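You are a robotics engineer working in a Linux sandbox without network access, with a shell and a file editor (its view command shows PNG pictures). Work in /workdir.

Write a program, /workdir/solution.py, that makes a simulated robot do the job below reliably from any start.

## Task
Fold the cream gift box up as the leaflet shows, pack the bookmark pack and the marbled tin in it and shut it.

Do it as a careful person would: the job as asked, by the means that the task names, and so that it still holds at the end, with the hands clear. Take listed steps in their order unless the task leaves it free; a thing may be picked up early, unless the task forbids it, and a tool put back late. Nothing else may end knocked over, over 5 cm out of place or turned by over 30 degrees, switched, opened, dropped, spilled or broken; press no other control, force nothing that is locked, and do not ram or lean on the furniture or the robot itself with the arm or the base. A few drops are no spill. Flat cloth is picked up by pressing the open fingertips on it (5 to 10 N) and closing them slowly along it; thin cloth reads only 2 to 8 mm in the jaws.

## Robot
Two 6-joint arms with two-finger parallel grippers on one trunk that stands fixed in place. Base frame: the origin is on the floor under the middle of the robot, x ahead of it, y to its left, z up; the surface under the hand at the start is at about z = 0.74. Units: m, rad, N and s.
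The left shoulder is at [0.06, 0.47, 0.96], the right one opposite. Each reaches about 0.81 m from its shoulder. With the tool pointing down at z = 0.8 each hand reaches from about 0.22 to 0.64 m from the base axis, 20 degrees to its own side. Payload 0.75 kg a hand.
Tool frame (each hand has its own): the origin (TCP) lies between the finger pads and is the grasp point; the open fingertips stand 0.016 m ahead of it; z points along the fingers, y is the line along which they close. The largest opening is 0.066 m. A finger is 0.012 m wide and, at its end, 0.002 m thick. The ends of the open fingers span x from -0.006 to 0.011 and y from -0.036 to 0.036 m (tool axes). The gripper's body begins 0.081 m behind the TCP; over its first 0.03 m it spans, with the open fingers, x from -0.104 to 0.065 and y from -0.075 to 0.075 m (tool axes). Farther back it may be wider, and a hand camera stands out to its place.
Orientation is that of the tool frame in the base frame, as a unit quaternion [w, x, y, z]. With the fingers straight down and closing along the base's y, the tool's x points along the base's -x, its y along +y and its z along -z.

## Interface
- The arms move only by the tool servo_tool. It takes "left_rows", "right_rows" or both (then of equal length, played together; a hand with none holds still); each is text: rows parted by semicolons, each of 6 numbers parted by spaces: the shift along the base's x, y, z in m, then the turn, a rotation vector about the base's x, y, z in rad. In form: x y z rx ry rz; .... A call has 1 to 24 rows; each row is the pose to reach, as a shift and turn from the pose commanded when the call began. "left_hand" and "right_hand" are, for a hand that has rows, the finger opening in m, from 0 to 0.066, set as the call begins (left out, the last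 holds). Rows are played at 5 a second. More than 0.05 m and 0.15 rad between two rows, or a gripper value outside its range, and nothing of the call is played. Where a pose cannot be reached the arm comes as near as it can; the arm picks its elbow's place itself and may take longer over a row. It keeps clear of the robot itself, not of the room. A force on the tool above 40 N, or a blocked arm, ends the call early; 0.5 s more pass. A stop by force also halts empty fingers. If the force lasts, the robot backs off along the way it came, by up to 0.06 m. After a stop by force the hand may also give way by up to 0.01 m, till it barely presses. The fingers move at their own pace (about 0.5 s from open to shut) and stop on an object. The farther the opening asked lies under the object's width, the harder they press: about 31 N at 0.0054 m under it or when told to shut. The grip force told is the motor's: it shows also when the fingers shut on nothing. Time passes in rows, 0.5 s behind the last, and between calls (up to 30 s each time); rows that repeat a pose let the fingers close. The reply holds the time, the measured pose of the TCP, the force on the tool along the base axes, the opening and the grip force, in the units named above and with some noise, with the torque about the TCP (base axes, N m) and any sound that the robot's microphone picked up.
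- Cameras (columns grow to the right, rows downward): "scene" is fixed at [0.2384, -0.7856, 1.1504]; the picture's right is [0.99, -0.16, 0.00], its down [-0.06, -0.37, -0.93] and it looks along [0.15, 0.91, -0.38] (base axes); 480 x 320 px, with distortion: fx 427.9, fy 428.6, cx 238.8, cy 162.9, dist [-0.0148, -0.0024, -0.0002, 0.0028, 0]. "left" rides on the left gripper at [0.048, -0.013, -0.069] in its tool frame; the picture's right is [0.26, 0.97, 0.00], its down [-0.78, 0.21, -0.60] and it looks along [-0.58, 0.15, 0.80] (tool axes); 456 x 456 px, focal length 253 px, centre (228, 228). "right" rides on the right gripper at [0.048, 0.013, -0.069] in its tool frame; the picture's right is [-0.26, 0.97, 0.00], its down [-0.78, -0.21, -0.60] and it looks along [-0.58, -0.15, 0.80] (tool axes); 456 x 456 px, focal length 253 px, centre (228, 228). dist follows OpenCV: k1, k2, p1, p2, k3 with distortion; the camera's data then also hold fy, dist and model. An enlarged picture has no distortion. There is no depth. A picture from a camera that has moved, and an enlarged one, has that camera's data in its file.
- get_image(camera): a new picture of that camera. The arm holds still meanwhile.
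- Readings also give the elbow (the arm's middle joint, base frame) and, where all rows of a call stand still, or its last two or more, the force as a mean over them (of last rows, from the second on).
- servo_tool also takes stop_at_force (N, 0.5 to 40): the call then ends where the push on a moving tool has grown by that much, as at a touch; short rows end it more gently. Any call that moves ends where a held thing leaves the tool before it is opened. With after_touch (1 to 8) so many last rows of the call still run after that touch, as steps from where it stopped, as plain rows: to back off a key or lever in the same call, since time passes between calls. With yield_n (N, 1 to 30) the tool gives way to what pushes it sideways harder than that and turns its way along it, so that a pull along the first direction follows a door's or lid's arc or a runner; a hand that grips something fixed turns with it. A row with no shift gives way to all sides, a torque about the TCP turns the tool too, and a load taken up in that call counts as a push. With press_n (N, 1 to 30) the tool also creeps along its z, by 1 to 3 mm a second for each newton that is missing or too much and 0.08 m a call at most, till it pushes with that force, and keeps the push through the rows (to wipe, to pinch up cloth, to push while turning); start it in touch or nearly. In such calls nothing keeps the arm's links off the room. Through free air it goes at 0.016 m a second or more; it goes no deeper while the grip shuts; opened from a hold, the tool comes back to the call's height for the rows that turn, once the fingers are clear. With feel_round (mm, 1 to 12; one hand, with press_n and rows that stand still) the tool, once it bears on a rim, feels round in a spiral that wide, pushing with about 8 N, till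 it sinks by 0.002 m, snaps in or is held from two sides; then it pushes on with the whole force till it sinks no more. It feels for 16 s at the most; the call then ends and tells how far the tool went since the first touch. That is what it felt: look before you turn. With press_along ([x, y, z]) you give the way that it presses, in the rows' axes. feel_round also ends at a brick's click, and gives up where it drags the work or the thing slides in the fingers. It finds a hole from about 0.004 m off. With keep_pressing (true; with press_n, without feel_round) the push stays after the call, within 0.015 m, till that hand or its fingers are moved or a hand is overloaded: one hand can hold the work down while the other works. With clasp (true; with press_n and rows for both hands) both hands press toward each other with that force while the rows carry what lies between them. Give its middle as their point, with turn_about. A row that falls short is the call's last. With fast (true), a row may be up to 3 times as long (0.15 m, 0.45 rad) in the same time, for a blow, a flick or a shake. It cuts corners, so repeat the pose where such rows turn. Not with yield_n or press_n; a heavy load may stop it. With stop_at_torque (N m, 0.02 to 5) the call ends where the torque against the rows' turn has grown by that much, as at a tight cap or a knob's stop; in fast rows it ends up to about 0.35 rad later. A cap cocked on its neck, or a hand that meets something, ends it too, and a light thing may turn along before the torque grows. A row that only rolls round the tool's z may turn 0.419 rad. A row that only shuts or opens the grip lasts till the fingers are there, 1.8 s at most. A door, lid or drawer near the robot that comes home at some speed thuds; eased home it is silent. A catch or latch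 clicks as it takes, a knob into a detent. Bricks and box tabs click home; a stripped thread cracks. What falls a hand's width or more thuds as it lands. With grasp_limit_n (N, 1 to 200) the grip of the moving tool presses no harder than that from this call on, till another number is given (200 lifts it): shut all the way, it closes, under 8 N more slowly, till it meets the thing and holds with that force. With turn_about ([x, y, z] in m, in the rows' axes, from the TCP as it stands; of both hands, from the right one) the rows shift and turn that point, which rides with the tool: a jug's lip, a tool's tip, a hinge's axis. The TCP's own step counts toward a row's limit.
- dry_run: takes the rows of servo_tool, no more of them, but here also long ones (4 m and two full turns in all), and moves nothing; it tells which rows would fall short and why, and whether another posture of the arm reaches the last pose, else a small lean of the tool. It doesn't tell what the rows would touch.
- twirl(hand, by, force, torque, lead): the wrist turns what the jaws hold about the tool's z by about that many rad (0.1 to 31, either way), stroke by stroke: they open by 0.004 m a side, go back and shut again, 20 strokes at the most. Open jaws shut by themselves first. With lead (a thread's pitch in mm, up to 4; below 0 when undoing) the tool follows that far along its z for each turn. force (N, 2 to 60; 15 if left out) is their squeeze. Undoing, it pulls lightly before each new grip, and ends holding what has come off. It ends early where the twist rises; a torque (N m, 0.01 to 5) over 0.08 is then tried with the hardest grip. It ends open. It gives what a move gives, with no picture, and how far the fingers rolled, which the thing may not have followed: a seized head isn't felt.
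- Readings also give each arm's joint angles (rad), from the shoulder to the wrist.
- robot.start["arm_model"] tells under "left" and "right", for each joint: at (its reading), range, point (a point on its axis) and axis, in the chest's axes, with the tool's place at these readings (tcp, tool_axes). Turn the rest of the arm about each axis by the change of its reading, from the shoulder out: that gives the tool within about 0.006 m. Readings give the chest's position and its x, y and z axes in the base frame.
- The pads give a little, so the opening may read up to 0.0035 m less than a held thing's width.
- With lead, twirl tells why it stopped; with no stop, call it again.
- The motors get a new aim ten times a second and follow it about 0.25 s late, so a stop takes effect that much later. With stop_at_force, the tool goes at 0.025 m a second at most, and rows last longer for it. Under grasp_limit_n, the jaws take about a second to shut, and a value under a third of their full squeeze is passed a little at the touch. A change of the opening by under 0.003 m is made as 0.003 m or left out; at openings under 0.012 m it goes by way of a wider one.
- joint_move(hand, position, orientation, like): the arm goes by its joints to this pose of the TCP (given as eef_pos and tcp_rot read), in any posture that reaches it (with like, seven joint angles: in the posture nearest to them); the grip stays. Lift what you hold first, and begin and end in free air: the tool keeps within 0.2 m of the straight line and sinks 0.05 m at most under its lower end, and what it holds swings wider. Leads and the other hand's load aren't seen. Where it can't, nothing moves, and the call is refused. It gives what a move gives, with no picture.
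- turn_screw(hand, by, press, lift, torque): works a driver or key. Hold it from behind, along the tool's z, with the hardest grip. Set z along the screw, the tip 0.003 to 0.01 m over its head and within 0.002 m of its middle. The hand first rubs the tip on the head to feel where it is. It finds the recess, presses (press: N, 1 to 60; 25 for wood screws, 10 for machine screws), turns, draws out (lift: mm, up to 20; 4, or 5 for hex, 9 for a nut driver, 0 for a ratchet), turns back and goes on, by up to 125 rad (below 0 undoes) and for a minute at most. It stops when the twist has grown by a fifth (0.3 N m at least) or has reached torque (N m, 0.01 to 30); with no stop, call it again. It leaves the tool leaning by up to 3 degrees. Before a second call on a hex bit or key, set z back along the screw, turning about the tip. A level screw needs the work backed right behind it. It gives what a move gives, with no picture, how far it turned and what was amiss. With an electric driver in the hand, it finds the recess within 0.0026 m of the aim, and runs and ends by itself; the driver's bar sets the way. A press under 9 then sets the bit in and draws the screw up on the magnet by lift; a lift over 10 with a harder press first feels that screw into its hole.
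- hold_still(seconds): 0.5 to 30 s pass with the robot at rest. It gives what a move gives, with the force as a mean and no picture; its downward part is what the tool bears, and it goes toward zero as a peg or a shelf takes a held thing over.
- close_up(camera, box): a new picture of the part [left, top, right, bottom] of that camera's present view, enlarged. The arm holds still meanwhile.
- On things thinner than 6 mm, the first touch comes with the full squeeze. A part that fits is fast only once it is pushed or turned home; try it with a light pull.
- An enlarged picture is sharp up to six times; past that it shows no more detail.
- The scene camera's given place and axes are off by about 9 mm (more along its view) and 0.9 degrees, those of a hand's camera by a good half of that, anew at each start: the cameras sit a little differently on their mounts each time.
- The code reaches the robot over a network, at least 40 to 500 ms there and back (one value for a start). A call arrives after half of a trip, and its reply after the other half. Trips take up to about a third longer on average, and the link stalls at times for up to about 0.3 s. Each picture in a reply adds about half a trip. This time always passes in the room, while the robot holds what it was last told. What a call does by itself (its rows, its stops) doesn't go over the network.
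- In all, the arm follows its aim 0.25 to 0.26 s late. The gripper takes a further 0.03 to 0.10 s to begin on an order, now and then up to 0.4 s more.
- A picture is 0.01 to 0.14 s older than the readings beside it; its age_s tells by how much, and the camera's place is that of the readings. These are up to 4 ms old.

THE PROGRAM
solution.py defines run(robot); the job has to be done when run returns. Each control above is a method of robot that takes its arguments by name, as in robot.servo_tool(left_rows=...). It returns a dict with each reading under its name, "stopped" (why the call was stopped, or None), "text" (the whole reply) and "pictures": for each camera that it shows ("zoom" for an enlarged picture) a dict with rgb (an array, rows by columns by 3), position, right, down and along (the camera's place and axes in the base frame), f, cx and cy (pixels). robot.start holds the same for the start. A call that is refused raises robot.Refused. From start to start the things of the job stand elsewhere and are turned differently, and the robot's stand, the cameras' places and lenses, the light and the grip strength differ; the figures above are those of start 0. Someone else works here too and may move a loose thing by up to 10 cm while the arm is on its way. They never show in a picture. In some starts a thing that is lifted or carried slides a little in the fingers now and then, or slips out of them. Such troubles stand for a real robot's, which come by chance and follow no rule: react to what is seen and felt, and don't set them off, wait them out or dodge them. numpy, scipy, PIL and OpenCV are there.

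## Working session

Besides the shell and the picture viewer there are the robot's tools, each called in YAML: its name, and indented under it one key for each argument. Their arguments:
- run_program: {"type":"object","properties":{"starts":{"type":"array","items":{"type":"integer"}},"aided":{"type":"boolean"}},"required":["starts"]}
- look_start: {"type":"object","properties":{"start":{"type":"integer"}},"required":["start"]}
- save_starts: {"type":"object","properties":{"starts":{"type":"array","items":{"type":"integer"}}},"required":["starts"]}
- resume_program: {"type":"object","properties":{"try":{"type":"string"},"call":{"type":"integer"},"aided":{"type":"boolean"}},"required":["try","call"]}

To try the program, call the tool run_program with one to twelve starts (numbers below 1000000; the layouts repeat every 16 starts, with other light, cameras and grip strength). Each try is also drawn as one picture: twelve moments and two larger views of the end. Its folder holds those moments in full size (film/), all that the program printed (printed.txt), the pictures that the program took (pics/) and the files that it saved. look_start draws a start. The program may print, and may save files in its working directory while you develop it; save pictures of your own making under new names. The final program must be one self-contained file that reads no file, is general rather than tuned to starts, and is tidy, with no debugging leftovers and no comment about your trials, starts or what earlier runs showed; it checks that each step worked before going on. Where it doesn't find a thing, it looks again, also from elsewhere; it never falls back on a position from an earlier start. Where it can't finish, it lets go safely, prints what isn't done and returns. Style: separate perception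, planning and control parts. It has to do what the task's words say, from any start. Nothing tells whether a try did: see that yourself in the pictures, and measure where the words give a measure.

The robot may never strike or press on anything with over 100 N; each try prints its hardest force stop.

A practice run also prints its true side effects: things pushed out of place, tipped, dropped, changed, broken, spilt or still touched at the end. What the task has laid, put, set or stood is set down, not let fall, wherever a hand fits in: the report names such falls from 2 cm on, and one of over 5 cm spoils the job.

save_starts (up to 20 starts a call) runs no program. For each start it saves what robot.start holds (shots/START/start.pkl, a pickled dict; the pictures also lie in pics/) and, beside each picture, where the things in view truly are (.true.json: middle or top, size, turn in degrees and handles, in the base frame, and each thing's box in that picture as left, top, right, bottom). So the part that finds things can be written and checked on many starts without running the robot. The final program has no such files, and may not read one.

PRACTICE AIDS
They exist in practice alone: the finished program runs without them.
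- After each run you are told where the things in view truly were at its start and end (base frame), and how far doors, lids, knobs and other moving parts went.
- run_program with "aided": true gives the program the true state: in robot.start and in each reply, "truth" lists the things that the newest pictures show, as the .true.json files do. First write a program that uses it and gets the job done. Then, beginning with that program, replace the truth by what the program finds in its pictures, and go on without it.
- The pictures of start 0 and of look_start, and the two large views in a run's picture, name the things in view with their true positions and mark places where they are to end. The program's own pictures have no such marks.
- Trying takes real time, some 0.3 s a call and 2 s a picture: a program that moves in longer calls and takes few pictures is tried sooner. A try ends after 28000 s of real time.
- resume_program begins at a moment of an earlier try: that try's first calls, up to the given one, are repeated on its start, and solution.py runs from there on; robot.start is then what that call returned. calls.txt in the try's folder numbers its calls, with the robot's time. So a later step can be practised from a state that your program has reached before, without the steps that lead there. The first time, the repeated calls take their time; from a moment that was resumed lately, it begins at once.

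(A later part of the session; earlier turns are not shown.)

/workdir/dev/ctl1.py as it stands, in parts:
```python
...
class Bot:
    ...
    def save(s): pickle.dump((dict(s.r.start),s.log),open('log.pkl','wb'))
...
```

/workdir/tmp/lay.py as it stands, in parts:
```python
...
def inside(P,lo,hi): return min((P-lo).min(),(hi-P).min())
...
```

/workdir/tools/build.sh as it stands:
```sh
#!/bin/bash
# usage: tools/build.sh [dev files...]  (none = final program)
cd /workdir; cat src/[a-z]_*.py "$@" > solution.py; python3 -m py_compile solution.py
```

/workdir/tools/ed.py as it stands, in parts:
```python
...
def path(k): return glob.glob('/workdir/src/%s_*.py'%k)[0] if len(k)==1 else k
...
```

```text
truly, at the end (base frame, m): cream gift box middle [0.439, -0.028, 0.741], turned 3.0 degrees; cream gift box inside top [0.439, -0.027, 0.743], turned 3.0 degrees; marbled tin middle [0.469, -0.025, 0.753], turned 83.0 degrees; cream gift box left front ear middle [0.379, -0.095, 0.765], turned to 89.6 degrees (shut 90.0, open 0.0); cream gift box wall top middle [0.442, -0.092, 0.789], turned to 85.3 degrees (shut 90.0, open 0.0); cream gift box front wall middle [0.442, -0.095, 0.765], turned to 89.4 degrees (shut 90.0, open 0.0); cream gift box inner wall middle [0.442, -0.088, 0.766], turned to 93.8 degrees (shut 90.0, open 0.0); cream gift box lid flap middle [0.441, -0.083, 0.766], turned to 85.7 degrees (shut 90.0, open 0.0); cream gift box left side middle [0.347, -0.033, 0.765], turned to 89.4 degrees (shut 90.0, open 0.0); cream gift box left back ear middle [0.371, 0.032, 0.765], turned to 89.5 degrees (shut 90.0, open 0.0); cream gift box left lid wing middle [0.351, -0.028, 0.769], turned to 88.9 degrees (shut 90.0, open 0.0); cream gift box back wall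 middle [0.436, 0.039, 0.765], turned to 87.4 degrees (shut 90.0, open 0.0); cream gift box lid middle [0.438, -0.021, 0.787], turned to 93.9 degrees (shut 90.0, open 0.0); cream gift box right back ear middle [0.501, 0.038, 0.765], turned to 89.5 degrees (shut 90.0, open 0.0); cream gift box right lid wing middle [0.523, -0.02, 0.77], turned to 98.3 degrees (shut 90.0, open 0.0); cream gift box right side middle [0.53, -0.024, 0.765], turned to 89.4 degrees (shut 90.0, open 0.0)
truly, parts that move: cream gift box right back ear turns from 90 (shut) to 0 (open) degrees: 0 at the start, -21.1 to 158.2 on the way, 89.5 at the end; cream gift box right side turns from 90 (shut) to 0 (open) degrees: 0 at the start, 0 to 143.8 on the way, 89.4 at the end; cream gift box right lid wing turns from 90 (shut) to 0 (open) degrees: 0 at the start, 0 to 167.2 on the way, 98.3 at the end; cream gift box lid flap turns from 90 (shut) to 0 (open) degrees: 0 at the start, 0 to 108.7 on the way, 85.7 at the end; cream gift box back wall turns from 90 (shut) to 0 (open) degrees: -0 at the start, -4 to 90.5 on the way, 87.4 at the end; cream gift box right front ear turns from 90 (shut) to 0 (open) degrees: -0 at the start, -21.1 to 146.2 on the way, 89.6 at the end; cream gift box lid turns from 90 (shut) to 0 (open) degrees: -0 at the start, -0.2 to 93.9 on the way, 93.9 at the end; cream gift box front wall turns from 90 (shut) to 0 (open) degrees: -0 at the start, -0.4 to 91.1 on the way, 89.4 at the end
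The box is folded, packed and shut.

start 123: the program ran to its end; ended at 895 s after 547 calls; force stops 0; side effects: none; picture: runs/081_start123/film.png
truly, at the start (base frame, m): cream gift box middle [0.447, 0.014, 0.741], turned -18.0 degrees; bookmark pack middle [0.624, -0.247, 0.749], turned -49.0 degrees; cream gift box inside top [0.448, 0.015, 0.743], turned -18.0 degrees; marbled tin middle [0.427, -0.264, 0.75], turned 122.0 degrees; cream gift box left back ear middle [0.366, 0.135, 0.741], turned to 0.0 degrees (shut 90.0, open 0.0); cream gift box left side middle [0.338, 0.049, 0.741], turned to 0.0 degrees (shut 90.0, open 0.0); cream gift box inner wall middle [0.403, -0.123, 0.741], turned to 0.0 degrees (shut 90.0, open 0.0); cream gift box left lid wing middle [0.403, 0.215, 0.741], turned to 0.0 degrees (shut 90.0, open 0.0); cream gift box wall top middle [0.411, -0.098, 0.741], turned to -0.0 degrees (shut 90.0, open 0.0); cream gift box back wall middle [0.475, 0.1, 0.741], turned to -0.0 degrees (shut 90.0, open 0.0); cream gift box right front ear middle [0.528, -0.11, 0.741], turned to -0.0 degrees (shut 90.0, open 0.0); cream gift box left front ear middle [0.309, -0.038, 0.741], turned to -0.0 degrees (shut 90.0, open 0.0); cream gift box front wall middle [0.419, -0.072, 0.741], turned to -0.0 degrees (shut 90.0, open 0.0); cream gift box lid middle [0.501, 0.18, 0.741], turned to -0.0 degrees (shut 90.0, open 0.0); cream gift box lid flap middle [0.526, 0.257, 0.741], turned to 0.0 degrees (shut 90.0, open 0.0); cream gift box right back ear middle [0.584, 0.063, 0.741], turned to 0.0 degrees (shut 90.0, open 0.0)
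truly, at the end (base frame, m): cream gift box middle [0.38, -0.032, 0.741], turned -7.0 degrees; cream gift box inside top [0.38, -0.03, 0.743], turned -7.0 degrees; marbled tin middle [0.411, -0.033, 0.753], turned 167.0 degrees; cream gift box wall top middle [0.373, -0.095, 0.789], turned to 87.3 degrees (shut 90.0, open 0.0); cream gift box front wall middle [0.372, -0.098, 0.765], turned to 89.4 degrees (shut 90.0, open 0.0); cream gift box left front ear middle [0.311, -0.087, 0.765], turned to 89.6 degrees (shut 90.0, open 0.0); cream gift box inner wall middle [0.373, -0.091, 0.766], turned to 91.8 degrees (shut 90.0, open 0.0); cream gift box lid flap middle [0.374, -0.086, 0.77], turned to 86.9 degrees (shut 90.0, open 0.0); cream gift box right front ear middle [0.435, -0.102, 0.765], turned to 89.6 degrees (shut 90.0, open 0.0); cream gift box left back ear middle [0.323, 0.039, 0.765], turned to 89.4 degrees (shut 90.0, open 0.0); cream gift box lid middle [0.381, -0.025, 0.789], turned to 92.6 degrees (shut 90.0, open 0.0); cream gift box back wall middle [0.388, 0.036, 0.765], turned to 87.3 degrees (shut 90.0, open 0.0); cream gift box left lid wing middle [0.294, -0.017, 0.771], turned to 89.3 degrees (shut 90.0, open 0.0); cream gift box left side middle [0.289, -0.021, 0.765], turned to 89.2 degrees (shut 90.0, open 0.0); cream gift box right lid wing middle [0.466, -0.037, 0.771], turned to 93.5 degrees (shut 90.0, open 0.0); cream gift box right side middle [0.471, -0.042, 0.765], turned to 89.2 degrees (shut 90.0, open 0.0)
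truly, parts that move: cream gift box left back ear turns from 90 (shut) to 0 (open) degrees: 0 at the start, -8 to 162.9 on the way, 89.4 at the end; cream gift box left side turns from 90 (shut) to 0 (open) degrees: 0 at the start, 0 to 138.4 on the way, 89.2 at the end; cream gift box inner wall turns from 90 (shut) to 0 (open) degrees: 0 at the start, -1.2 to 107.6 on the way, 91.8 at the end; cream gift box left lid wing turns from 90 (shut) to 0 (open) degrees: 0 at the start, 0 to 165 on the way, 89.3 at the end; cream gift box wall top turns from 90 (shut) to 0 (open) degrees: -0 at the start, -0.2 to 96.6 on the way, 87.3 at the end; cream gift box back wall turns from 90 (shut) to 0 (open) degrees: -0 at the start, -9.3 to 90.5 on the way, 87.3 at the end; cream gift box right front ear turns from 90 (shut) to 0 (open) degrees: -0 at the start, -18.3 to 146.7 on the way, 89.6 at the end; cream gift box left front ear turns from 90 (shut) to 0 (open) degrees: -0 at the start, -8 to 150.1 on the way, 89.6 at the end
Trouble: the tabs have not clicked home
The box is folded, packed and shut.

start 124: the program ran to its end; ended at 959 s after 499 calls; force stops 0; side effects: none; picture: runs/081_start124/film.png
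truly, at the start (base frame, m): cream gift box middle [0.387, 0.029, 0.741], turned 2.0 degrees; bookmark pack middle [0.295, -0.261, 0.749], turned -161.0 degrees; cream gift box inside top [0.387, 0.031, 0.743], turned 2.0 degrees; marbled tin middle [0.39, -0.251, 0.75], turned 44.0 degrees; cream gift box left side middle [0.272, 0.026, 0.741], turned to 0.0 degrees (shut 90.0, open 0.0); cream gift box back wall middle [0.384, 0.119, 0.741], turned to -0.0 degrees (shut 90.0, open 0.0); cream gift box front wall middle [0.389, -0.061, 0.741], turned to -0.0 degrees (shut 90.0, open 0.0); cream gift box left back ear middle [0.269, 0.115, 0.741], turned to 0.0 degrees (shut 90.0, open 0.0); cream gift box left front ear middle [0.274, -0.067, 0.741], turned to -0.0 degrees (shut 90.0, open 0.0); cream gift box wall top middle [0.39, -0.088, 0.741], turned to -0.0 degrees (shut 90.0, open 0.0); cream gift box right side middle [0.502, 0.032, 0.741], turned to 0.0 degrees (shut 90.0, open 0.0); cream gift box inner wall middle [0.391, -0.115, 0.741], turned to 0.0 degrees (shut 90.0, open 0.0); cream gift box lid middle [0.382, 0.204, 0.741], turned to -0.0 degrees (shut 90.0, open 0.0); cream gift box right back ear middle [0.499, 0.122, 0.741], turned to 0.0 degrees (shut 90.0, open 0.0); cream gift box left lid wing middle [0.277, 0.204, 0.741], turned to 0.0 degrees (shut 90.0, open 0.0); cream gift box right front ear middle [0.504, -0.06, 0.741], turned to -0.0 degrees (shut 90.0, open 0.0)
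truly, at the end (base frame, m): cream gift box middle [0.379, -0.031, 0.741], turned -3.0 degrees; bookmark pack middle [0.345, -0.029, 0.752], turned 178.0 degrees; cream gift box inside top [0.379, -0.029, 0.743], turned -3.0 degrees; marbled tin middle [0.413, -0.029, 0.753], turned 80.0 degrees; cream gift box wall top middle [0.376, -0.095, 0.789], turned to 84.6 degrees (shut 90.0, open 0.0); cream gift box front wall middle [0.376, -0.098, 0.765], turned to 89.4 degrees (shut 90.0, open 0.0); cream gift box inner wall middle [0.377, -0.091, 0.766], turned to 94.5 degrees (shut 90.0, open 0.0); cream gift box lid flap middle [0.377, -0.086, 0.764], turned to 84.7 degrees (shut 90.0, open 0.0); cream gift box right front ear middle [0.439, -0.097, 0.765], turned to 89.6 degrees (shut 90.0, open 0.0); cream gift box left back ear middle [0.317, 0.035, 0.765], turned to 89.7 degrees (shut 90.0, open 0.0); cream gift box back wall middle [0.382, 0.036, 0.765], turned to 87.5 degrees (shut 90.0, open 0.0); cream gift box lid middle [0.38, -0.024, 0.786], turned to 95.0 degrees (shut 90.0, open 0.0); cream gift box left side middle [0.288, -0.027, 0.765], turned to 89.6 degrees (shut 90.0, open 0.0); cream gift box left lid wing middle [0.292, -0.022, 0.768], turned to 88.7 degrees (shut 90.0, open 0.0); cream gift box right back ear middle [0.447, 0.029, 0.765], turned to 89.7 degrees (shut 90.0, open 0.0); cream gift box right lid wing middle [0.465, -0.03, 0.768], turned to 94.4 degrees (shut 90.0, open 0.0)
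truly, parts that move: cream gift box left side turns from 90 (shut) to 0 (open) degrees: 0 at the start, 0 to 142.4 on the way, 89.6 at the end; cream gift box back wall turns from 90 (shut) to 0 (open) degrees: -0 at the start, -5.9 to 90.5 on the way, 87.5 at the end; cream gift box front wall turns from 90 (shut) to 0 (open) degrees: -0 at the start, -0.2 to 91 on the way, 89.4 at the end; cream gift box left back ear turns from 90 (shut) to 0 (open) degrees: 0 at the start, -17.5 to 160 on the way, 89.7 at the end; cream gift box left front ear turns from 90 (shut) to 0 (open) degrees: -0 at the start, -17.6 to 152.4 on the way, 89.6 at the end; cream gift box wall top turns from 90 (shut) to 0 (open) degrees: -0 at the start, -0 to 97.9 on the way, 84.6 at the end; cream gift box right side turns from 90 (shut) to 0 (open) degrees: 0 at the start, 0 to 145.7 on the way, 89.6 at the end; cream gift box inner wall turns from 90 (shut) to 0 (open) degrees: 0 at the start, -1.4 to 109.4 on the way, 94.5 at the end
The box is folded, packed and shut.

start 125: the program ran to its end; ended at 1046 s after 523 calls; force stops 0; side effects: none; picture: runs/081_start125/film.png
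truly, at the start (base frame, m): cream gift box middle [0.53, 0.281, 0.741], turned -38.0 degrees; bookmark pack middle [0.529, -0.024, 0.749], turned 117.0 degrees; cream gift box inside top [0.531, 0.282, 0.743], turned -38.0 degrees; marbled tin middle [0.366, 0.04, 0.75], turned -156.0 degrees; cream gift box left front ear middle [0.382, 0.279, 0.741], turned to -0.0 degrees (shut 90.0, open 0.0); cream gift box left side middle [0.439, 0.352, 0.741], turned to 0.0 degrees (shut 90.0, open 0.0); cream gift box front wall middle [0.474, 0.21, 0.741], turned to -0.0 degrees (shut 90.0, open 0.0); cream gift box wall top middle [0.457, 0.188, 0.741], turned to -0.0 degrees (shut 90.0, open 0.0); cream gift box left back ear middle [0.494, 0.422, 0.741], turned to 0.0 degrees (shut 90.0, open 0.0); cream gift box inner wall middle [0.441, 0.168, 0.741], turned to 0.0 degrees (shut 90.0, open 0.0); cream gift box back wall middle [0.585, 0.352, 0.741], turned to -0.0 degrees (shut 90.0, open 0.0); cream gift box left lid wing middle [0.557, 0.485, 0.741], turned to 0.0 degrees (shut 90.0, open 0.0); cream gift box right front ear middle [0.563, 0.137, 0.741], turned to -0.0 degrees (shut 90.0, open 0.0); cream gift box right side middle [0.62, 0.21, 0.741], turned to 0.0 degrees (shut 90.0, open 0.0); cream gift box lid middle [0.638, 0.419, 0.741], turned to -0.0 degrees (shut 90.0, open 0.0); cream gift box right back ear middle [0.675, 0.28, 0.741], turned to 0.0 degrees (shut 90.0, open 0.0)
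truly, at the end (base frame, m): cream gift box middle [0.382, -0.01, 0.741], turned -6.0 degrees; bookmark pack middle [0.351, -0.003, 0.752], turned 174.0 degrees; cream gift box inside top [0.382, -0.008, 0.743], turned -6.0 degrees; cream gift box wall top middle [0.375, -0.073, 0.789], turned to 82.5 degrees (shut 90.0, open 0.0); cream gift box front wall middle [0.375, -0.076, 0.765], turned to 89.4 degrees (shut 90.0, open 0.0); cream gift box inner wall middle [0.375, -0.069, 0.766], turned to 96.5 degrees (shut 90.0, open 0.0); cream gift box left front ear middle [0.313, -0.066, 0.765], turned to 89.6 degrees (shut 90.0, open 0.0); cream gift box lid flap middle [0.376, -0.065, 0.769], turned to 86.9 degrees (shut 90.0, open 0.0); cream gift box left back ear middle [0.323, 0.06, 0.765], turned to 89.5 degrees (shut 90.0, open 0.0); cream gift box right front ear middle [0.437, -0.079, 0.765], turned to 89.6 degrees (shut 90.0, open 0.0); cream gift box back wall middle [0.389, 0.058, 0.765], turned to 87.3 degrees (shut 90.0, open 0.0); cream gift box right back ear middle [0.453, 0.047, 0.765], turned to 89.5 degrees (shut 90.0, open 0.0); cream gift box lid middle [0.382, -0.002, 0.788], turned to 92.7 degrees (shut 90.0, open 0.0); cream gift box left lid wing middle [0.295, 0.004, 0.771], turned to 89.1 degrees (shut 90.0, open 0.0); cream gift box left side middle [0.29, 0.0, 0.765], turned to 89.2 degrees (shut 90.0, open 0.0); cream gift box right lid wing middle [0.467, -0.014, 0.771], turned to 94.3 degrees (shut 90.0, open 0.0)
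truly, parts that move: cream gift box left front ear turns from 90 (shut) to 0 (open) degrees: -0 at the start, -25.2 to 151.1 on the way, 89.6 at the end; cream gift box left side turns from 90 (shut) to 0 (open) degrees: 0 at the start, -0.1 to 145.2 on the way, 89.2 at the end; cream gift box front wall turns from 90 (shut) to 0 (open) degrees: -0 at the start, -0.9 to 91 on the way, 89.4 at the end; cream gift box wall top turns from 90 (shut) to 0 (open) degrees: -0 at the start, -0.1 to 97.9 on the way, 82.5 at the end; cream gift box left back ear turns from 90 (shut) to 0 (open) degrees: 0 at the start, -25.2 to 163.2 on the way, 89.5 at the end; cream gift box inner wall turns from 90 (shut) to 0 (open) degrees: 0 at the start, -1.3 to 110.6 on the way, 96.5 at the end; cream gift box back wall turns from 90 (shut) to 0 (open) degrees: -0 at the start, -6.6 to 90.5 on the way, 87.3 at the end; cream gift box left lid wing turns from 90 (shut) to 0 (open) degrees: 0 at the start, 0 to 161.1 on the way, 89.1 at the end
The box is folded, packed and shut.

start 126: the program ran to its end; ended at 845 s after 497 calls; force stops 0; side effects: none; picture: runs/081_start126/film.png
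truly, at the start (base frame, m): cream gift box middle [0.401, 0.061, 0.741], turned 3.0 degrees; bookmark pack middle [0.429, -0.28, 0.749], turned 19.0 degrees; cream gift box inside top [0.401, 0.063, 0.743], turned 3.0 degrees; marbled tin middle [0.334, -0.26, 0.75], turned -5.0 degrees; cream gift box left side middle [0.286, 0.054, 0.741], turned to 0.0 degrees (shut 90.0, open 0.0); cream gift box left front ear middle [0.292, -0.038, 0.741], turned to -0.0 degrees (shut 90.0, open 0.0); cream gift box left back ear middle [0.281, 0.144, 0.741], turned to 0.0 degrees (shut 90.0, open 0.0); cream gift box front wall middle [0.406, -0.029, 0.741], turned to -0.0 degrees (shut 90.0, open 0.0); cream gift box back wall middle [0.396, 0.151, 0.741], turned to -0.0 degrees (shut 90.0, open 0.0); cream gift box wall top middle [0.408, -0.056, 0.741], turned to -0.0 degrees (shut 90.0, open 0.0); cream gift box inner wall middle [0.41, -0.082, 0.741], turned to 0.0 degrees (shut 90.0, open 0.0); cream gift box left lid wing middle [0.287, 0.233, 0.741], turned to 0.0 degrees (shut 90.0, open 0.0); cream gift box lid middle [0.391, 0.236, 0.741], turned to -0.0 degrees (shut 90.0, open 0.0); cream gift box right side middle [0.516, 0.068, 0.741], turned to 0.0 degrees (shut 90.0, open 0.0); cream gift box right front ear middle [0.521, -0.025, 0.741], turned to -0.0 degrees (shut 90.0, open 0.0); cream gift box right back ear middle [0.511, 0.157, 0.741], turned to 0.0 degrees (shut 90.0, open 0.0)
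truly, at the end (base frame, m): cream gift box middle [0.387, -0.023, 0.741], turned 2.0 degrees; cream gift box inside top [0.386, -0.022, 0.743], turned 2.0 degrees; marbled tin middle [0.422, -0.022, 0.753], turned 9.0 degrees; cream gift box wall top middle [0.389, -0.087, 0.789], turned to 89.0 degrees (shut 90.0, open 0.0); cream gift box front wall middle [0.389, -0.09, 0.765], turned to 89.4 degrees (shut 90.0, open 0.0); cream gift box inner wall middle [0.389, -0.083, 0.766], turned to 90.2 degrees (shut 90.0, open 0.0); cream gift box lid flap middle [0.389, -0.079, 0.765], turned to 85.3 degrees (shut 90.0, open 0.0); cream gift box left back ear middle [0.319, 0.038, 0.765], turned to 89.4 degrees (shut 90.0, open 0.0); cream gift box back wall middle [0.384, 0.044, 0.765], turned to 87.4 degrees (shut 90.0, open 0.0); cream gift box lid middle [0.386, -0.016, 0.787], turned to 94.4 degrees (shut 90.0, open 0.0); cream gift box left side middle [0.295, -0.027, 0.765], turned to 89.5 degrees (shut 90.0, open 0.0); cream gift box left lid wing middle [0.3, -0.022, 0.769], turned to 90.7 degrees (shut 90.0, open 0.0); cream gift box right back ear middle [0.449, 0.043, 0.765], turned to 89.4 degrees (shut 90.0, open 0.0); cream gift box right lid wing middle [0.472, -0.015, 0.769], turned to 94.3 degrees (shut 90.0, open 0.0); cream gift box right side middle [0.478, -0.02, 0.765], turned to 89.5 degrees (shut 90.0, open 0.0)
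truly, parts that move: cream gift box left side turns from 90 (shut) to 0 (open) degrees: 0 at the start, 0 to 146.5 on the way, 89.5 at the end; cream gift box left front ear turns from 90 (shut) to 0 (open) degrees: -0 at the start, -27.9 to 151.1 on the way, 89.6 at the end; cream gift box left back ear turns from 90 (shut) to 0 (open) degrees: 0 at the start, -27.9 to 161.1 on the way, 89.4 at the end; cream gift box front wall turns from 90 (shut) to 0 (open) degrees: -0 at the start, -3.1 to 91 on the way, 89.4 at the end; cream gift box back wall turns from 90 (shut) to 0 (open) degrees: -0 at the start, -8.1 to 90.6 on the way, 87.4 at the end; cream gift box wall top turns from 90 (shut) to 0 (open) degrees: -0 at the start, -0 to 98.3 on the way, 89 at the end; cream gift box inner wall turns from 90 (shut) to 0 (open) degrees: 0 at the start, -0.7 to 107.4 on the way, 90.2 at the end; cream gift box left lid wing turns from 90 (shut) to 0 (open) degrees: 0 at the start, 0 to 160.1 on the way, 90.7 at the end
The box is folded, packed and shut.

start 127: the program ran to its end; ended at 957 s after 506 calls; force stops 0; side effects: none; picture: runs/081_start127/film.png
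truly, at the start (base frame, m): cream gift box middle [0.318, -0.036, 0.741], turned -26.0 degrees; bookmark pack middle [0.537, -0.243, 0.749], turned -124.0 degrees; cream gift box inside top [0.319, -0.034, 0.743], turned -26.0 degrees; marbled tin middle [0.398, -0.278, 0.75], turned -24.0 degrees; cream gift box back wall middle [0.357, 0.046, 0.741], turned to -0.0 degrees (shut 90.0, open 0.0); cream gift box left back ear middle [0.254, 0.095, 0.741], turned to 0.0 degrees (shut 90.0, open 0.0); cream gift box left side middle [0.214, 0.014, 0.741], turned to 0.0 degrees (shut 90.0, open 0.0); cream gift box right front ear middle [0.382, -0.169, 0.741], turned to -0.0 degrees (shut 90.0, open 0.0); cream gift box left lid wing middle [0.301, 0.17, 0.741], turned to 0.0 degrees (shut 90.0, open 0.0); cream gift box lid middle [0.394, 0.122, 0.741], turned to -0.0 degrees (shut 90.0, open 0.0); cream gift box front wall middle [0.279, -0.117, 0.741], turned to -0.0 degrees (shut 90.0, open 0.0); cream gift box inner wall middle [0.256, -0.165, 0.741], turned to 0.0 degrees (shut 90.0, open 0.0); cream gift box wall top middle [0.267, -0.141, 0.741], turned to -0.0 degrees (shut 90.0, open 0.0); cream gift box right back ear middle [0.461, -0.005, 0.741], turned to 0.0 degrees (shut 90.0, open 0.0); cream gift box right side middle [0.422, -0.086, 0.741], turned to 0.0 degrees (shut 90.0, open 0.0); cream gift box right lid wing middle [0.49, 0.079, 0.741], turned to 0.0 degrees (shut 90.0, open 0.0)
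truly, at the end (base frame, m): cream gift box middle [0.373, -0.022, 0.741], turned -5.0 degrees; bookmark pack middle [0.34, -0.017, 0.752], turned -5.0 degrees; cream gift box inside top [0.373, -0.02, 0.743], turned -5.0 degrees; marbled tin middle [0.406, -0.022, 0.753], turned 3.0 degrees; cream gift box wall top middle [0.368, -0.085, 0.789], turned to 85.2 degrees (shut 90.0, open 0.0); cream gift box front wall middle [0.367, -0.089, 0.765], turned to 89.4 degrees (shut 90.0, open 0.0); cream gift box inner wall middle [0.368, -0.081, 0.766], turned to 93.9 degrees (shut 90.0, open 0.0); cream gift box lid flap middle [0.368, -0.077, 0.763], turned to 84.3 degrees (shut 90.0, open 0.0); cream gift box right front ear middle [0.43, -0.091, 0.765], turned to 89.6 degrees (shut 90.0, open 0.0); cream gift box left back ear middle [0.314, 0.047, 0.765], turned to 89.8 degrees (shut 90.0, open 0.0); cream gift box back wall middle [0.379, 0.045, 0.765], turned to 87.6 degrees (shut 90.0, open 0.0); cream gift box lid middle [0.374, -0.015, 0.785], turned to 95.4 degrees (shut 90.0, open 0.0); cream gift box right back ear middle [0.444, 0.035, 0.765], turned to 89.7 degrees (shut 90.0, open 0.0); cream gift box left side middle [0.282, -0.014, 0.765], turned to 89.7 degrees (shut 90.0, open 0.0); cream gift box left lid wing middle [0.287, -0.009, 0.768], turned to 89.7 degrees (shut 90.0, open 0.0); cream gift box right side middle [0.465, -0.03, 0.765], turned to 89.7 degrees (shut 90.0, open 0.0)
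truly, parts that move: cream gift box back wall turns from 90 (shut) to 0 (open) degrees: -0 at the start, -7.9 to 90.5 on the way, 87.6 at the end; cream gift box left back ear turns from 90 (shut) to 0 (open) degrees: 0 at the start, -27.9 to 161.1 on the way, 89.8 at the end; cream gift box left side turns from 90 (shut) to 0 (open) degrees: 0 at the start, 0 to 146.7 on the way, 89.7 at the end; cream gift box right front ear turns from 90 (shut) to 0 (open) degrees: -0 at the start, -28.5 to 146.1 on the way, 89.6 at the end; cream gift box left lid wing turns from 90 (shut) to 0 (open) degrees: 0 at the start, 0 to 161.7 on the way, 89.7 at the end; cream gift box lid turns from 90 (shut) to 0 (open) degrees: -0 at the start, -0.2 to 95.4 on the way, 95.4 at the end; cream gift box front wall turns from 90 (shut) to 0 (open) degrees: -0 at the start, -0.2 to 90.8 on the way, 89.4 at the end; cream gift box inner wall turns from 90 (shut) to 0 (open) degrees: 0 at the start, -1.2 to 108.8 on the way, 93.9 at the end
The box is folded, packed and shut.

start 128: the program ran to its end; ended at 894 s after 587 calls; force stops 2, the hardest at 40 N; side effects: none; picture: runs/081_start128/film.png
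truly, at the start (base frame, m): cream gift box middle [0.37, 0.105, 0.741], turned -176.0 degrees; bookmark pack middle [0.539, -0.246, 0.749], turned 161.0 degrees; cream gift box inside top [0.37, 0.104, 0.743], turned -176.0 degrees; marbled tin middle [0.386, -0.243, 0.75], turned 3.0 degrees; cream gift box right side middle [0.255, 0.097, 0.741], turned to 0.0 degrees (shut 90.0, open 0.0); cream gift box lid flap middle [0.388, -0.15, 0.741], turned to 0.0 degrees (shut 90.0, open 0.0); cream gift box right back ear middle [0.262, 0.008, 0.741], turned to 0.0 degrees (shut 90.0, open 0.0); cream gift box back wall middle [0.377, 0.015, 0.741], turned to -0.0 degrees (shut 90.0, open 0.0); cream gift box right front ear middle [0.249, 0.189, 0.741], turned to -0.0 degrees (shut 90.0, open 0.0); cream gift box lid middle [0.383, -0.07, 0.741], turned to -0.0 degrees (shut 90.0, open 0.0); cream gift box front wall middle [0.364, 0.195, 0.741], turned to -0.0 degrees (shut 90.0, open 0.0); cream gift box right lid wing middle [0.279, -0.08, 0.741], turned to 0.0 degrees (shut 90.0, open 0.0); cream gift box wall top middle [0.362, 0.222, 0.741], turned to -0.0 degrees (shut 90.0, open 0.0); cream gift box left lid wing middle [0.487, -0.065, 0.741], turned to 0.0 degrees (shut 90.0, open 0.0); cream gift box inner wall middle [0.36, 0.248, 0.741], turned to 0.0 degrees (shut 90.0, open 0.0); cream gift box left side middle [0.485, 0.113, 0.741], turned to 0.0 degrees (shut 90.0, open 0.0)
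truly, at the end (base frame, m): cream gift box middle [0.378, -0.025, 0.741], turned -6.0 degrees; bookmark pack middle [0.347, -0.024, 0.752], turned 174.0 degrees; cream gift box inside top [0.378, -0.023, 0.743], turned -6.0 degrees; marbled tin middle [0.41, -0.026, 0.753], turned 23.0 degrees; cream gift box wall top middle [0.372, -0.088, 0.789], turned to 82.8 degrees (shut 90.0, open 0.0); cream gift box front wall middle [0.371, -0.091, 0.765], turned to 89.4 degrees (shut 90.0, open 0.0); cream gift box inner wall middle [0.372, -0.084, 0.766], turned to 96.4 degrees (shut 90.0, open 0.0); cream gift box lid flap middle [0.373, -0.08, 0.764], turned to 84.7 degrees (shut 90.0, open 0.0); cream gift box right front ear middle [0.434, -0.094, 0.765], turned to 89.6 degrees (shut 90.0, open 0.0); cream gift box left back ear middle [0.32, 0.045, 0.765], turned to 89.8 degrees (shut 90.0, open 0.0); cream gift box back wall middle [0.385, 0.042, 0.765], turned to 87.5 degrees (shut 90.0, open 0.0); cream gift box lid middle [0.379, -0.018, 0.786], turned to 94.9 degrees (shut 90.0, open 0.0); cream gift box left side middle [0.287, -0.015, 0.765], turned to 89.6 degrees (shut 90.0, open 0.0); cream gift box left lid wing middle [0.292, -0.011, 0.768], turned to 90.5 degrees (shut 90.0, open 0.0); cream gift box right back ear middle [0.45, 0.031, 0.765], turned to 89.7 degrees (shut 90.0, open 0.0); cream gift box right lid wing middle [0.463, -0.029, 0.768], turned to 96.4 degrees (shut 90.0, open 0.0)
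truly, parts that move: cream gift box right side turns from 90 (shut) to 0 (open) degrees: 0 at the start, 0 to 143.6 on the way, 89.6 at the end; cream gift box lid flap turns from 90 (shut) to 0 (open) degrees: 0 at the start, 0 to 107.4 on the way, 84.7 at the end; cream gift box right back ear turns from 90 (shut) to 0 (open) degrees: 0 at the start, -20.4 to 157.7 on the way, 89.7 at the end; cream gift box back wall turns from 90 (shut) to 0 (open) degrees: -0 at the start, -6.5 to 90.6 on the way, 87.5 at the end; cream gift box right front ear turns from 90 (shut) to 0 (open) degrees: -0 at the start, -20.4 to 146.1 on the way, 89.6 at the end; cream gift box lid turns from 90 (shut) to 0 (open) degrees: -0 at the start, -0.2 to 94.9 on the way, 94.9 at the end; cream gift box front wall turns from 90 (shut) to 0 (open) degrees: -0 at the start, -0.2 to 91.3 on the way, 89.4 at the end; cream gift box right lid wing turns from 90 (shut) to 0 (open) degrees: 0 at the start, 0 to 165.4 on the way, 96.4 at the end
Trouble: stopped in row 2 (left hand): the force on the tool passed its limit at 40 N (the readings are from after the stop); the commanded pose is now the measured one
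Trouble: stopped in row 2 (left hand): the force on the tool passed its limit at 40 N (the readings are from after the stop); the commanded pose is now the measured one
The box is folded, packed and shut.
```

View /workdir/runs/081_start119/film.png

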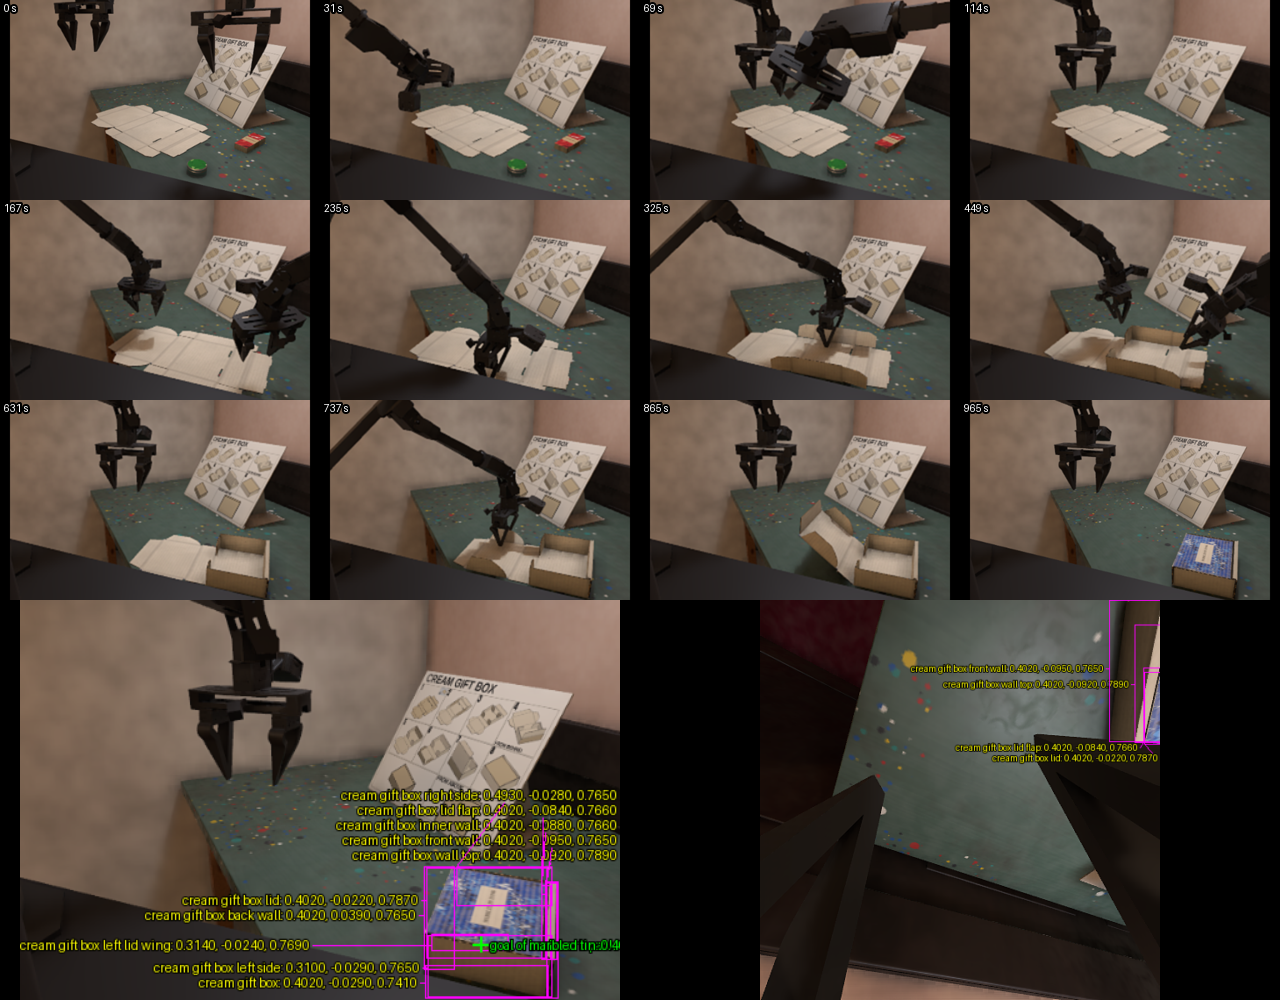

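```bash
cd /workdir && cp -r src src_081 && cp solution.py tmp/solution_081.py; ls runs/081_start128 | head; ls runs/081_start128/pics | wc -l; head -3 runs/081_start128/calls.txt | cut -c1-300; grep -n -i "stop\|force" runs/081_start128/calls.txt | cut -c1-200 | head
```

```text
calls.txt
film
film.png
pics
printed.txt
solution.py
180
1 0.1 s get_image
2 4.7 s servo_tool
3 5.9 s servo_tool
```

```bash
cd /workdir && ls runs/081_start119/pics | tail -24 | tr '\n' ' '; echo; cat runs/081_start119/pics/$(ls runs/081_start119/pics | grep json | tail -1); echo; tail -70 runs/081_start119/calls.txt | grep -n image; grep -n "def is_packed" -A22 src/*.py | cut -d- -f3- 
```

```text
600_right.json 600_right.png 606_right.json 606_right.png 607_right.json 607_right.png 610_right.json 610_right.png 613_right.json 613_right.png 619_right.json 619_right.png 620_right.json 620_right.png 626_right.json 626_right.png 627_right.json 627_right.png 631_right.json 631_right.png 634_right.json 634_right.png 659_right.json 659_right.png 
{"position": [0.306, -0.1951, 1.0692], "right": [0.6354, 0.5793, 0.5105], "down": [0.6275, -0.7727, 0.0958], "along": [0.45, 0.2594, -0.8545], "f": 252.7, "cx": 228.0, "cy": 228.0, "age_s": 0.022}
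3:540 863.4 s get_image
9:546 875.4 s get_image
10:547 877.4 s get_image
16:553 884.5 s get_image
17:554 884.8 s get_image
20:557 888.8 s get_image
23:560 892.6 s get_image
29:566 902.2 s get_image
30:567 902.6 s get_image
36:573 910.0 s get_image
37:574 910.2 s get_image
40:577 913.3 s get_image
43:580 922.1 s get_image
68:605 957.8 s get_image
src/d_planning.py:420:def is_packed(item, box, items):
    low, high = room_for(item, box, items)
    outline = outline_in(box, item)
    return np.all(outline > low - 1) and np.all(outline < high + 1)


def parking_spot(item, ground, things):
    """A free spot for an item, to the right of the work and within easy reach."""
    spots = grid(range(300, 521, 15), range(-380, -244, 15), [0.])
    spots[:, 2] = item.spot[2] if item.is_round else min((-90, 90, -270, 270), key=lambda yaw: abs(yaw - item.spot[2]))
    paths = np.linspace(item.spot, spots, 12)
    room = np.minimum(ground.support(spots) - item.length / 2 - 10, ground.clearance(spots) - 100)
    for other in things:
        outline = to_world(other.spot, other.corners())[:, :2]
        gaps = np.linalg.norm(paths[..., None, :2] - outline, axis=3).min(2) - item.length / 2
        room = np.minimum(room, np.minimum(gaps[-1] - 45, gaps[3:].min(0)))
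    return spots[np.argmin(10 * excess(-room) + np.linalg.norm(spots[:, :2] - [400, -290], axis=1))]


def packing_moves(item, box, place, ground, things):
    """The aim at which the right hand takes an item, in the item's frame; the one at which it sets
    it down at `place`, in the box's frame; and the item's yaw there. None if it cannot be taken."""
    def grip(point, way, lean, spot):

src/h_folding.py:288:    def is_packed(self, item):
        self.find(item)
        if item.level and not self.watch.look('right', self.box, (NEAR, MOVED)):
            self.inspect('right', self.box)
        return is_packed(item, self.box, self.watch.items)

    def pack(self, item):
        """Takes an item from where it lies and sets it down in its part of the box."""
        place = room_for(item, self.box, self.watch.items).mean(0)
        plan = lambda: packing_moves(item, self.box, place, self.watch.ground, self.watch.others(item))
        if plan() is None and not item.level:
            self.clear_away(item)
        take, put, yaw = plan() or (None,) * 3
        if take is None:
            raise Trouble('the %s cannot be taken where it lies' % item.name)
        self.approach('right', take.raised(HOVER), thing=item)
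        self.trace('right', [take.raised(height) for height in (45, 25)], thing=item, lead=.8)
        self.trace('right', [take], thing=item, step=12, lead=0)
        self.trace('right', [take], 0, item, squeeze=16, hold=6, lead=0)
        try:
            self._carry(item, take.at(item.spot), put.at(self.box.spot))
            self._look_past(item, put)
            slip = self.watch.slip_in_hand('right', item, self.box.spot[2] + yaw, put.tip[2] - CARD)
```

```bash
cd /workdir && cat > tools/inside.py <<'EOF'
import sys,glob,os
from PIL import Image,ImageDraw
runs=sorted(glob.glob('/workdir/runs/%s_start*'%sys.argv[1]),key=lambda r:int(r.split('start')[1]))
k=int(sys.argv[2]) if len(sys.argv)>2 else 4
W=300; sheet=Image.new('RGB',(W*4,W*((len(runs)+3)//4)))
for i,r in enumerate(runs):
    p=sorted(glob.glob(r+'/pics/*_right.png'))[-k]
    im=Image.open(p).convert('RGB').resize((W,W)); ImageDraw.Draw(im).text((4,4),r.split('_')[-1]+' '+os.path.basename(p),fill=(255,255,0))
    sheet.paste(im,(i%4*W,i//4*W))
sheet.save('/workdir/tmp/inside.png')
EOF
python3 tools/inside.py 081 4
```

```text
(no output)
```

View /workdir/tmp/inside.png

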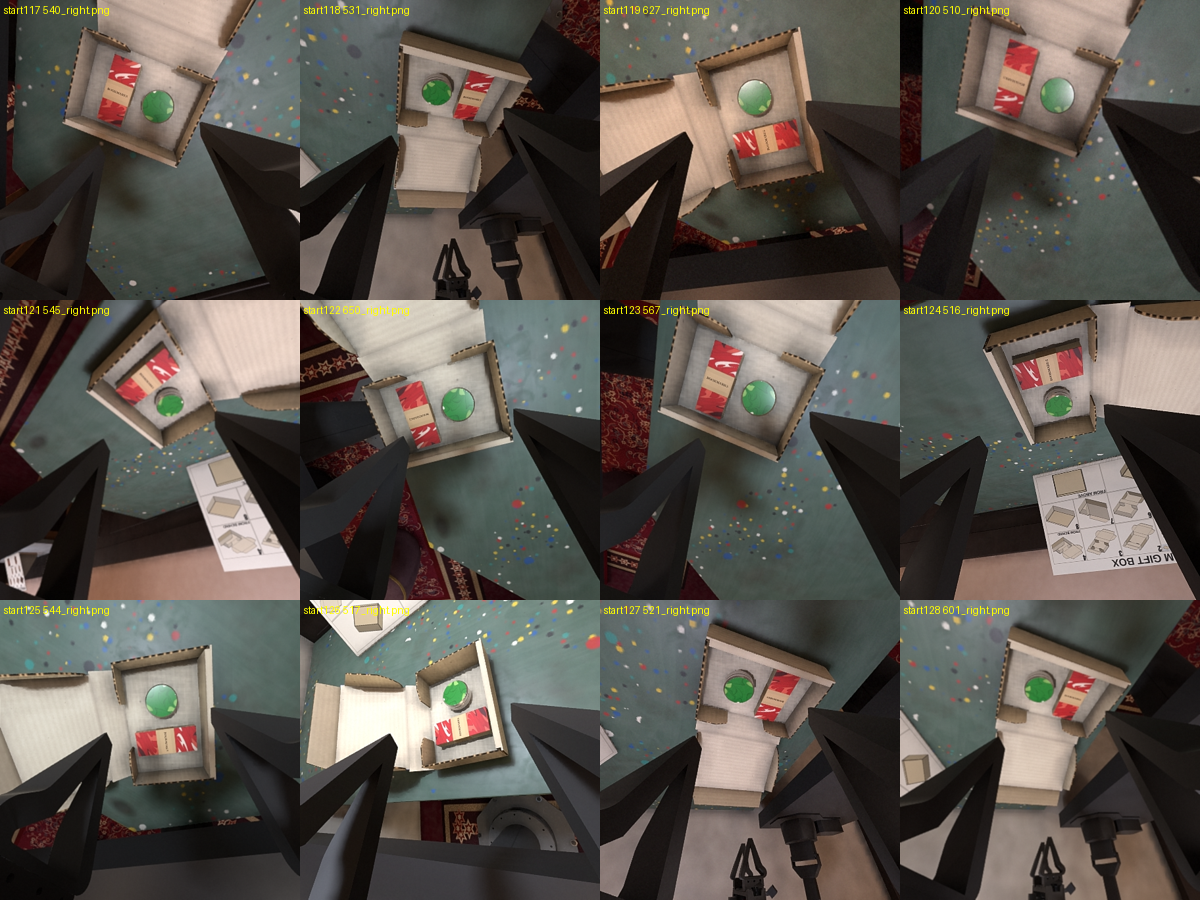

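```bash
cd /workdir && awk '{printf "%s%s ", ($4=="get_image"?"["$1"]":($4=="servo_tool"?"":"<"$4":"$1">")), ""} END{print ""}' runs/081_start128/calls.txt | tr -s ' ' | fold -w 200; ls runs/081_start128/film; cat tools/pv.py; cat dev/conf.py
```

```text
[1] [6] [9] [12] [15] [18] [21] [24] [29] [32] [35] [38] [41] [44] [47] [52] [61] [66] [74] [79] [87] [94] [97] [100] [105] [108] [111] [114] [125] [128] [144] [153] [162] [175] [190] [193] [202] [211
] [225] [240] [243] [255] [258] [270] [273] [283] [289] [295] [300] [312] [315] [325] [331] [334] [369] [374] [383] [400] [403] [412] [429] [446] [449] [458] [461] [464] [467] [479] [488] [491] [504] 
[509] [512] [518] [519] [525] [526] [529] [532] [538] [539] [545] [546] [549] [552] [577] [585] 
00_0s.png
01_31s.png
02_66s.png
03_99s.png
04_144s.png
05_204s.png
06_285s.png
07_391s.png
08_543s.png
09_656s.png
10_768s.png
11_894s.png
import sys,glob,os
from PIL import Image,ImageDraw
# usage: pv.py RUN n n n ... (picture numbers)  -> tmp/pv.png
run=glob.glob('/workdir/runs/'+sys.argv[1])[0]
fs=sorted(glob.glob(run+'/pics/*.png'))
sel=[]
for a in sys.argv[2:]:
    if '-' in a:
        i,j=map(int,a.split('-')); sel+=fs[i:j+1]
    else: sel.append(fs[int(a)])
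n=len(sel); c=4 if n>6 else 3; s=320 if n>6 else 420
W=Image.new('RGB',(c*s,((n+c-1)//c)*s))
for k,f in enumerate(sel):
    im=Image.open(f).convert('RGB'); im.thumbnail((s,s)); ImageDraw.Draw(im).text((3,3),'%d %s'%(fs.index(f),os.path.basename(f)),fill=(255,255,0))
    W.paste(im,((k%c)*s,(k//c)*s))
W.save('/workdir/tmp/pv.png')
RESUME=None; UNTIL=13; TRIES=8; CHEAT=False; LOUD=False
```

View /workdir/runs/081_start128/film.png

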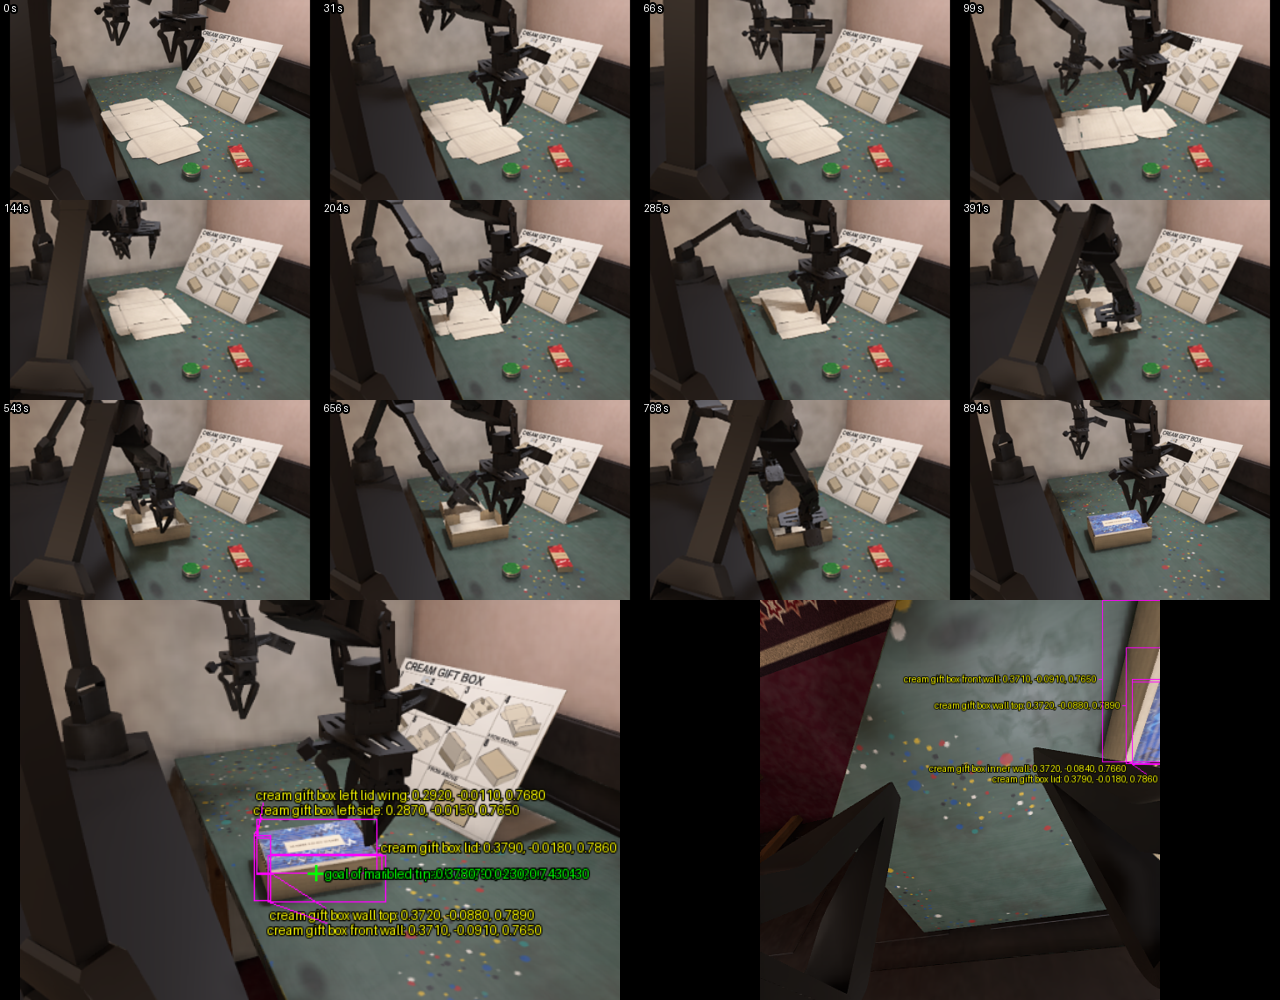

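```bash
cd /workdir && tools/build.sh dev/h1.py
```

```text
(no output)
```

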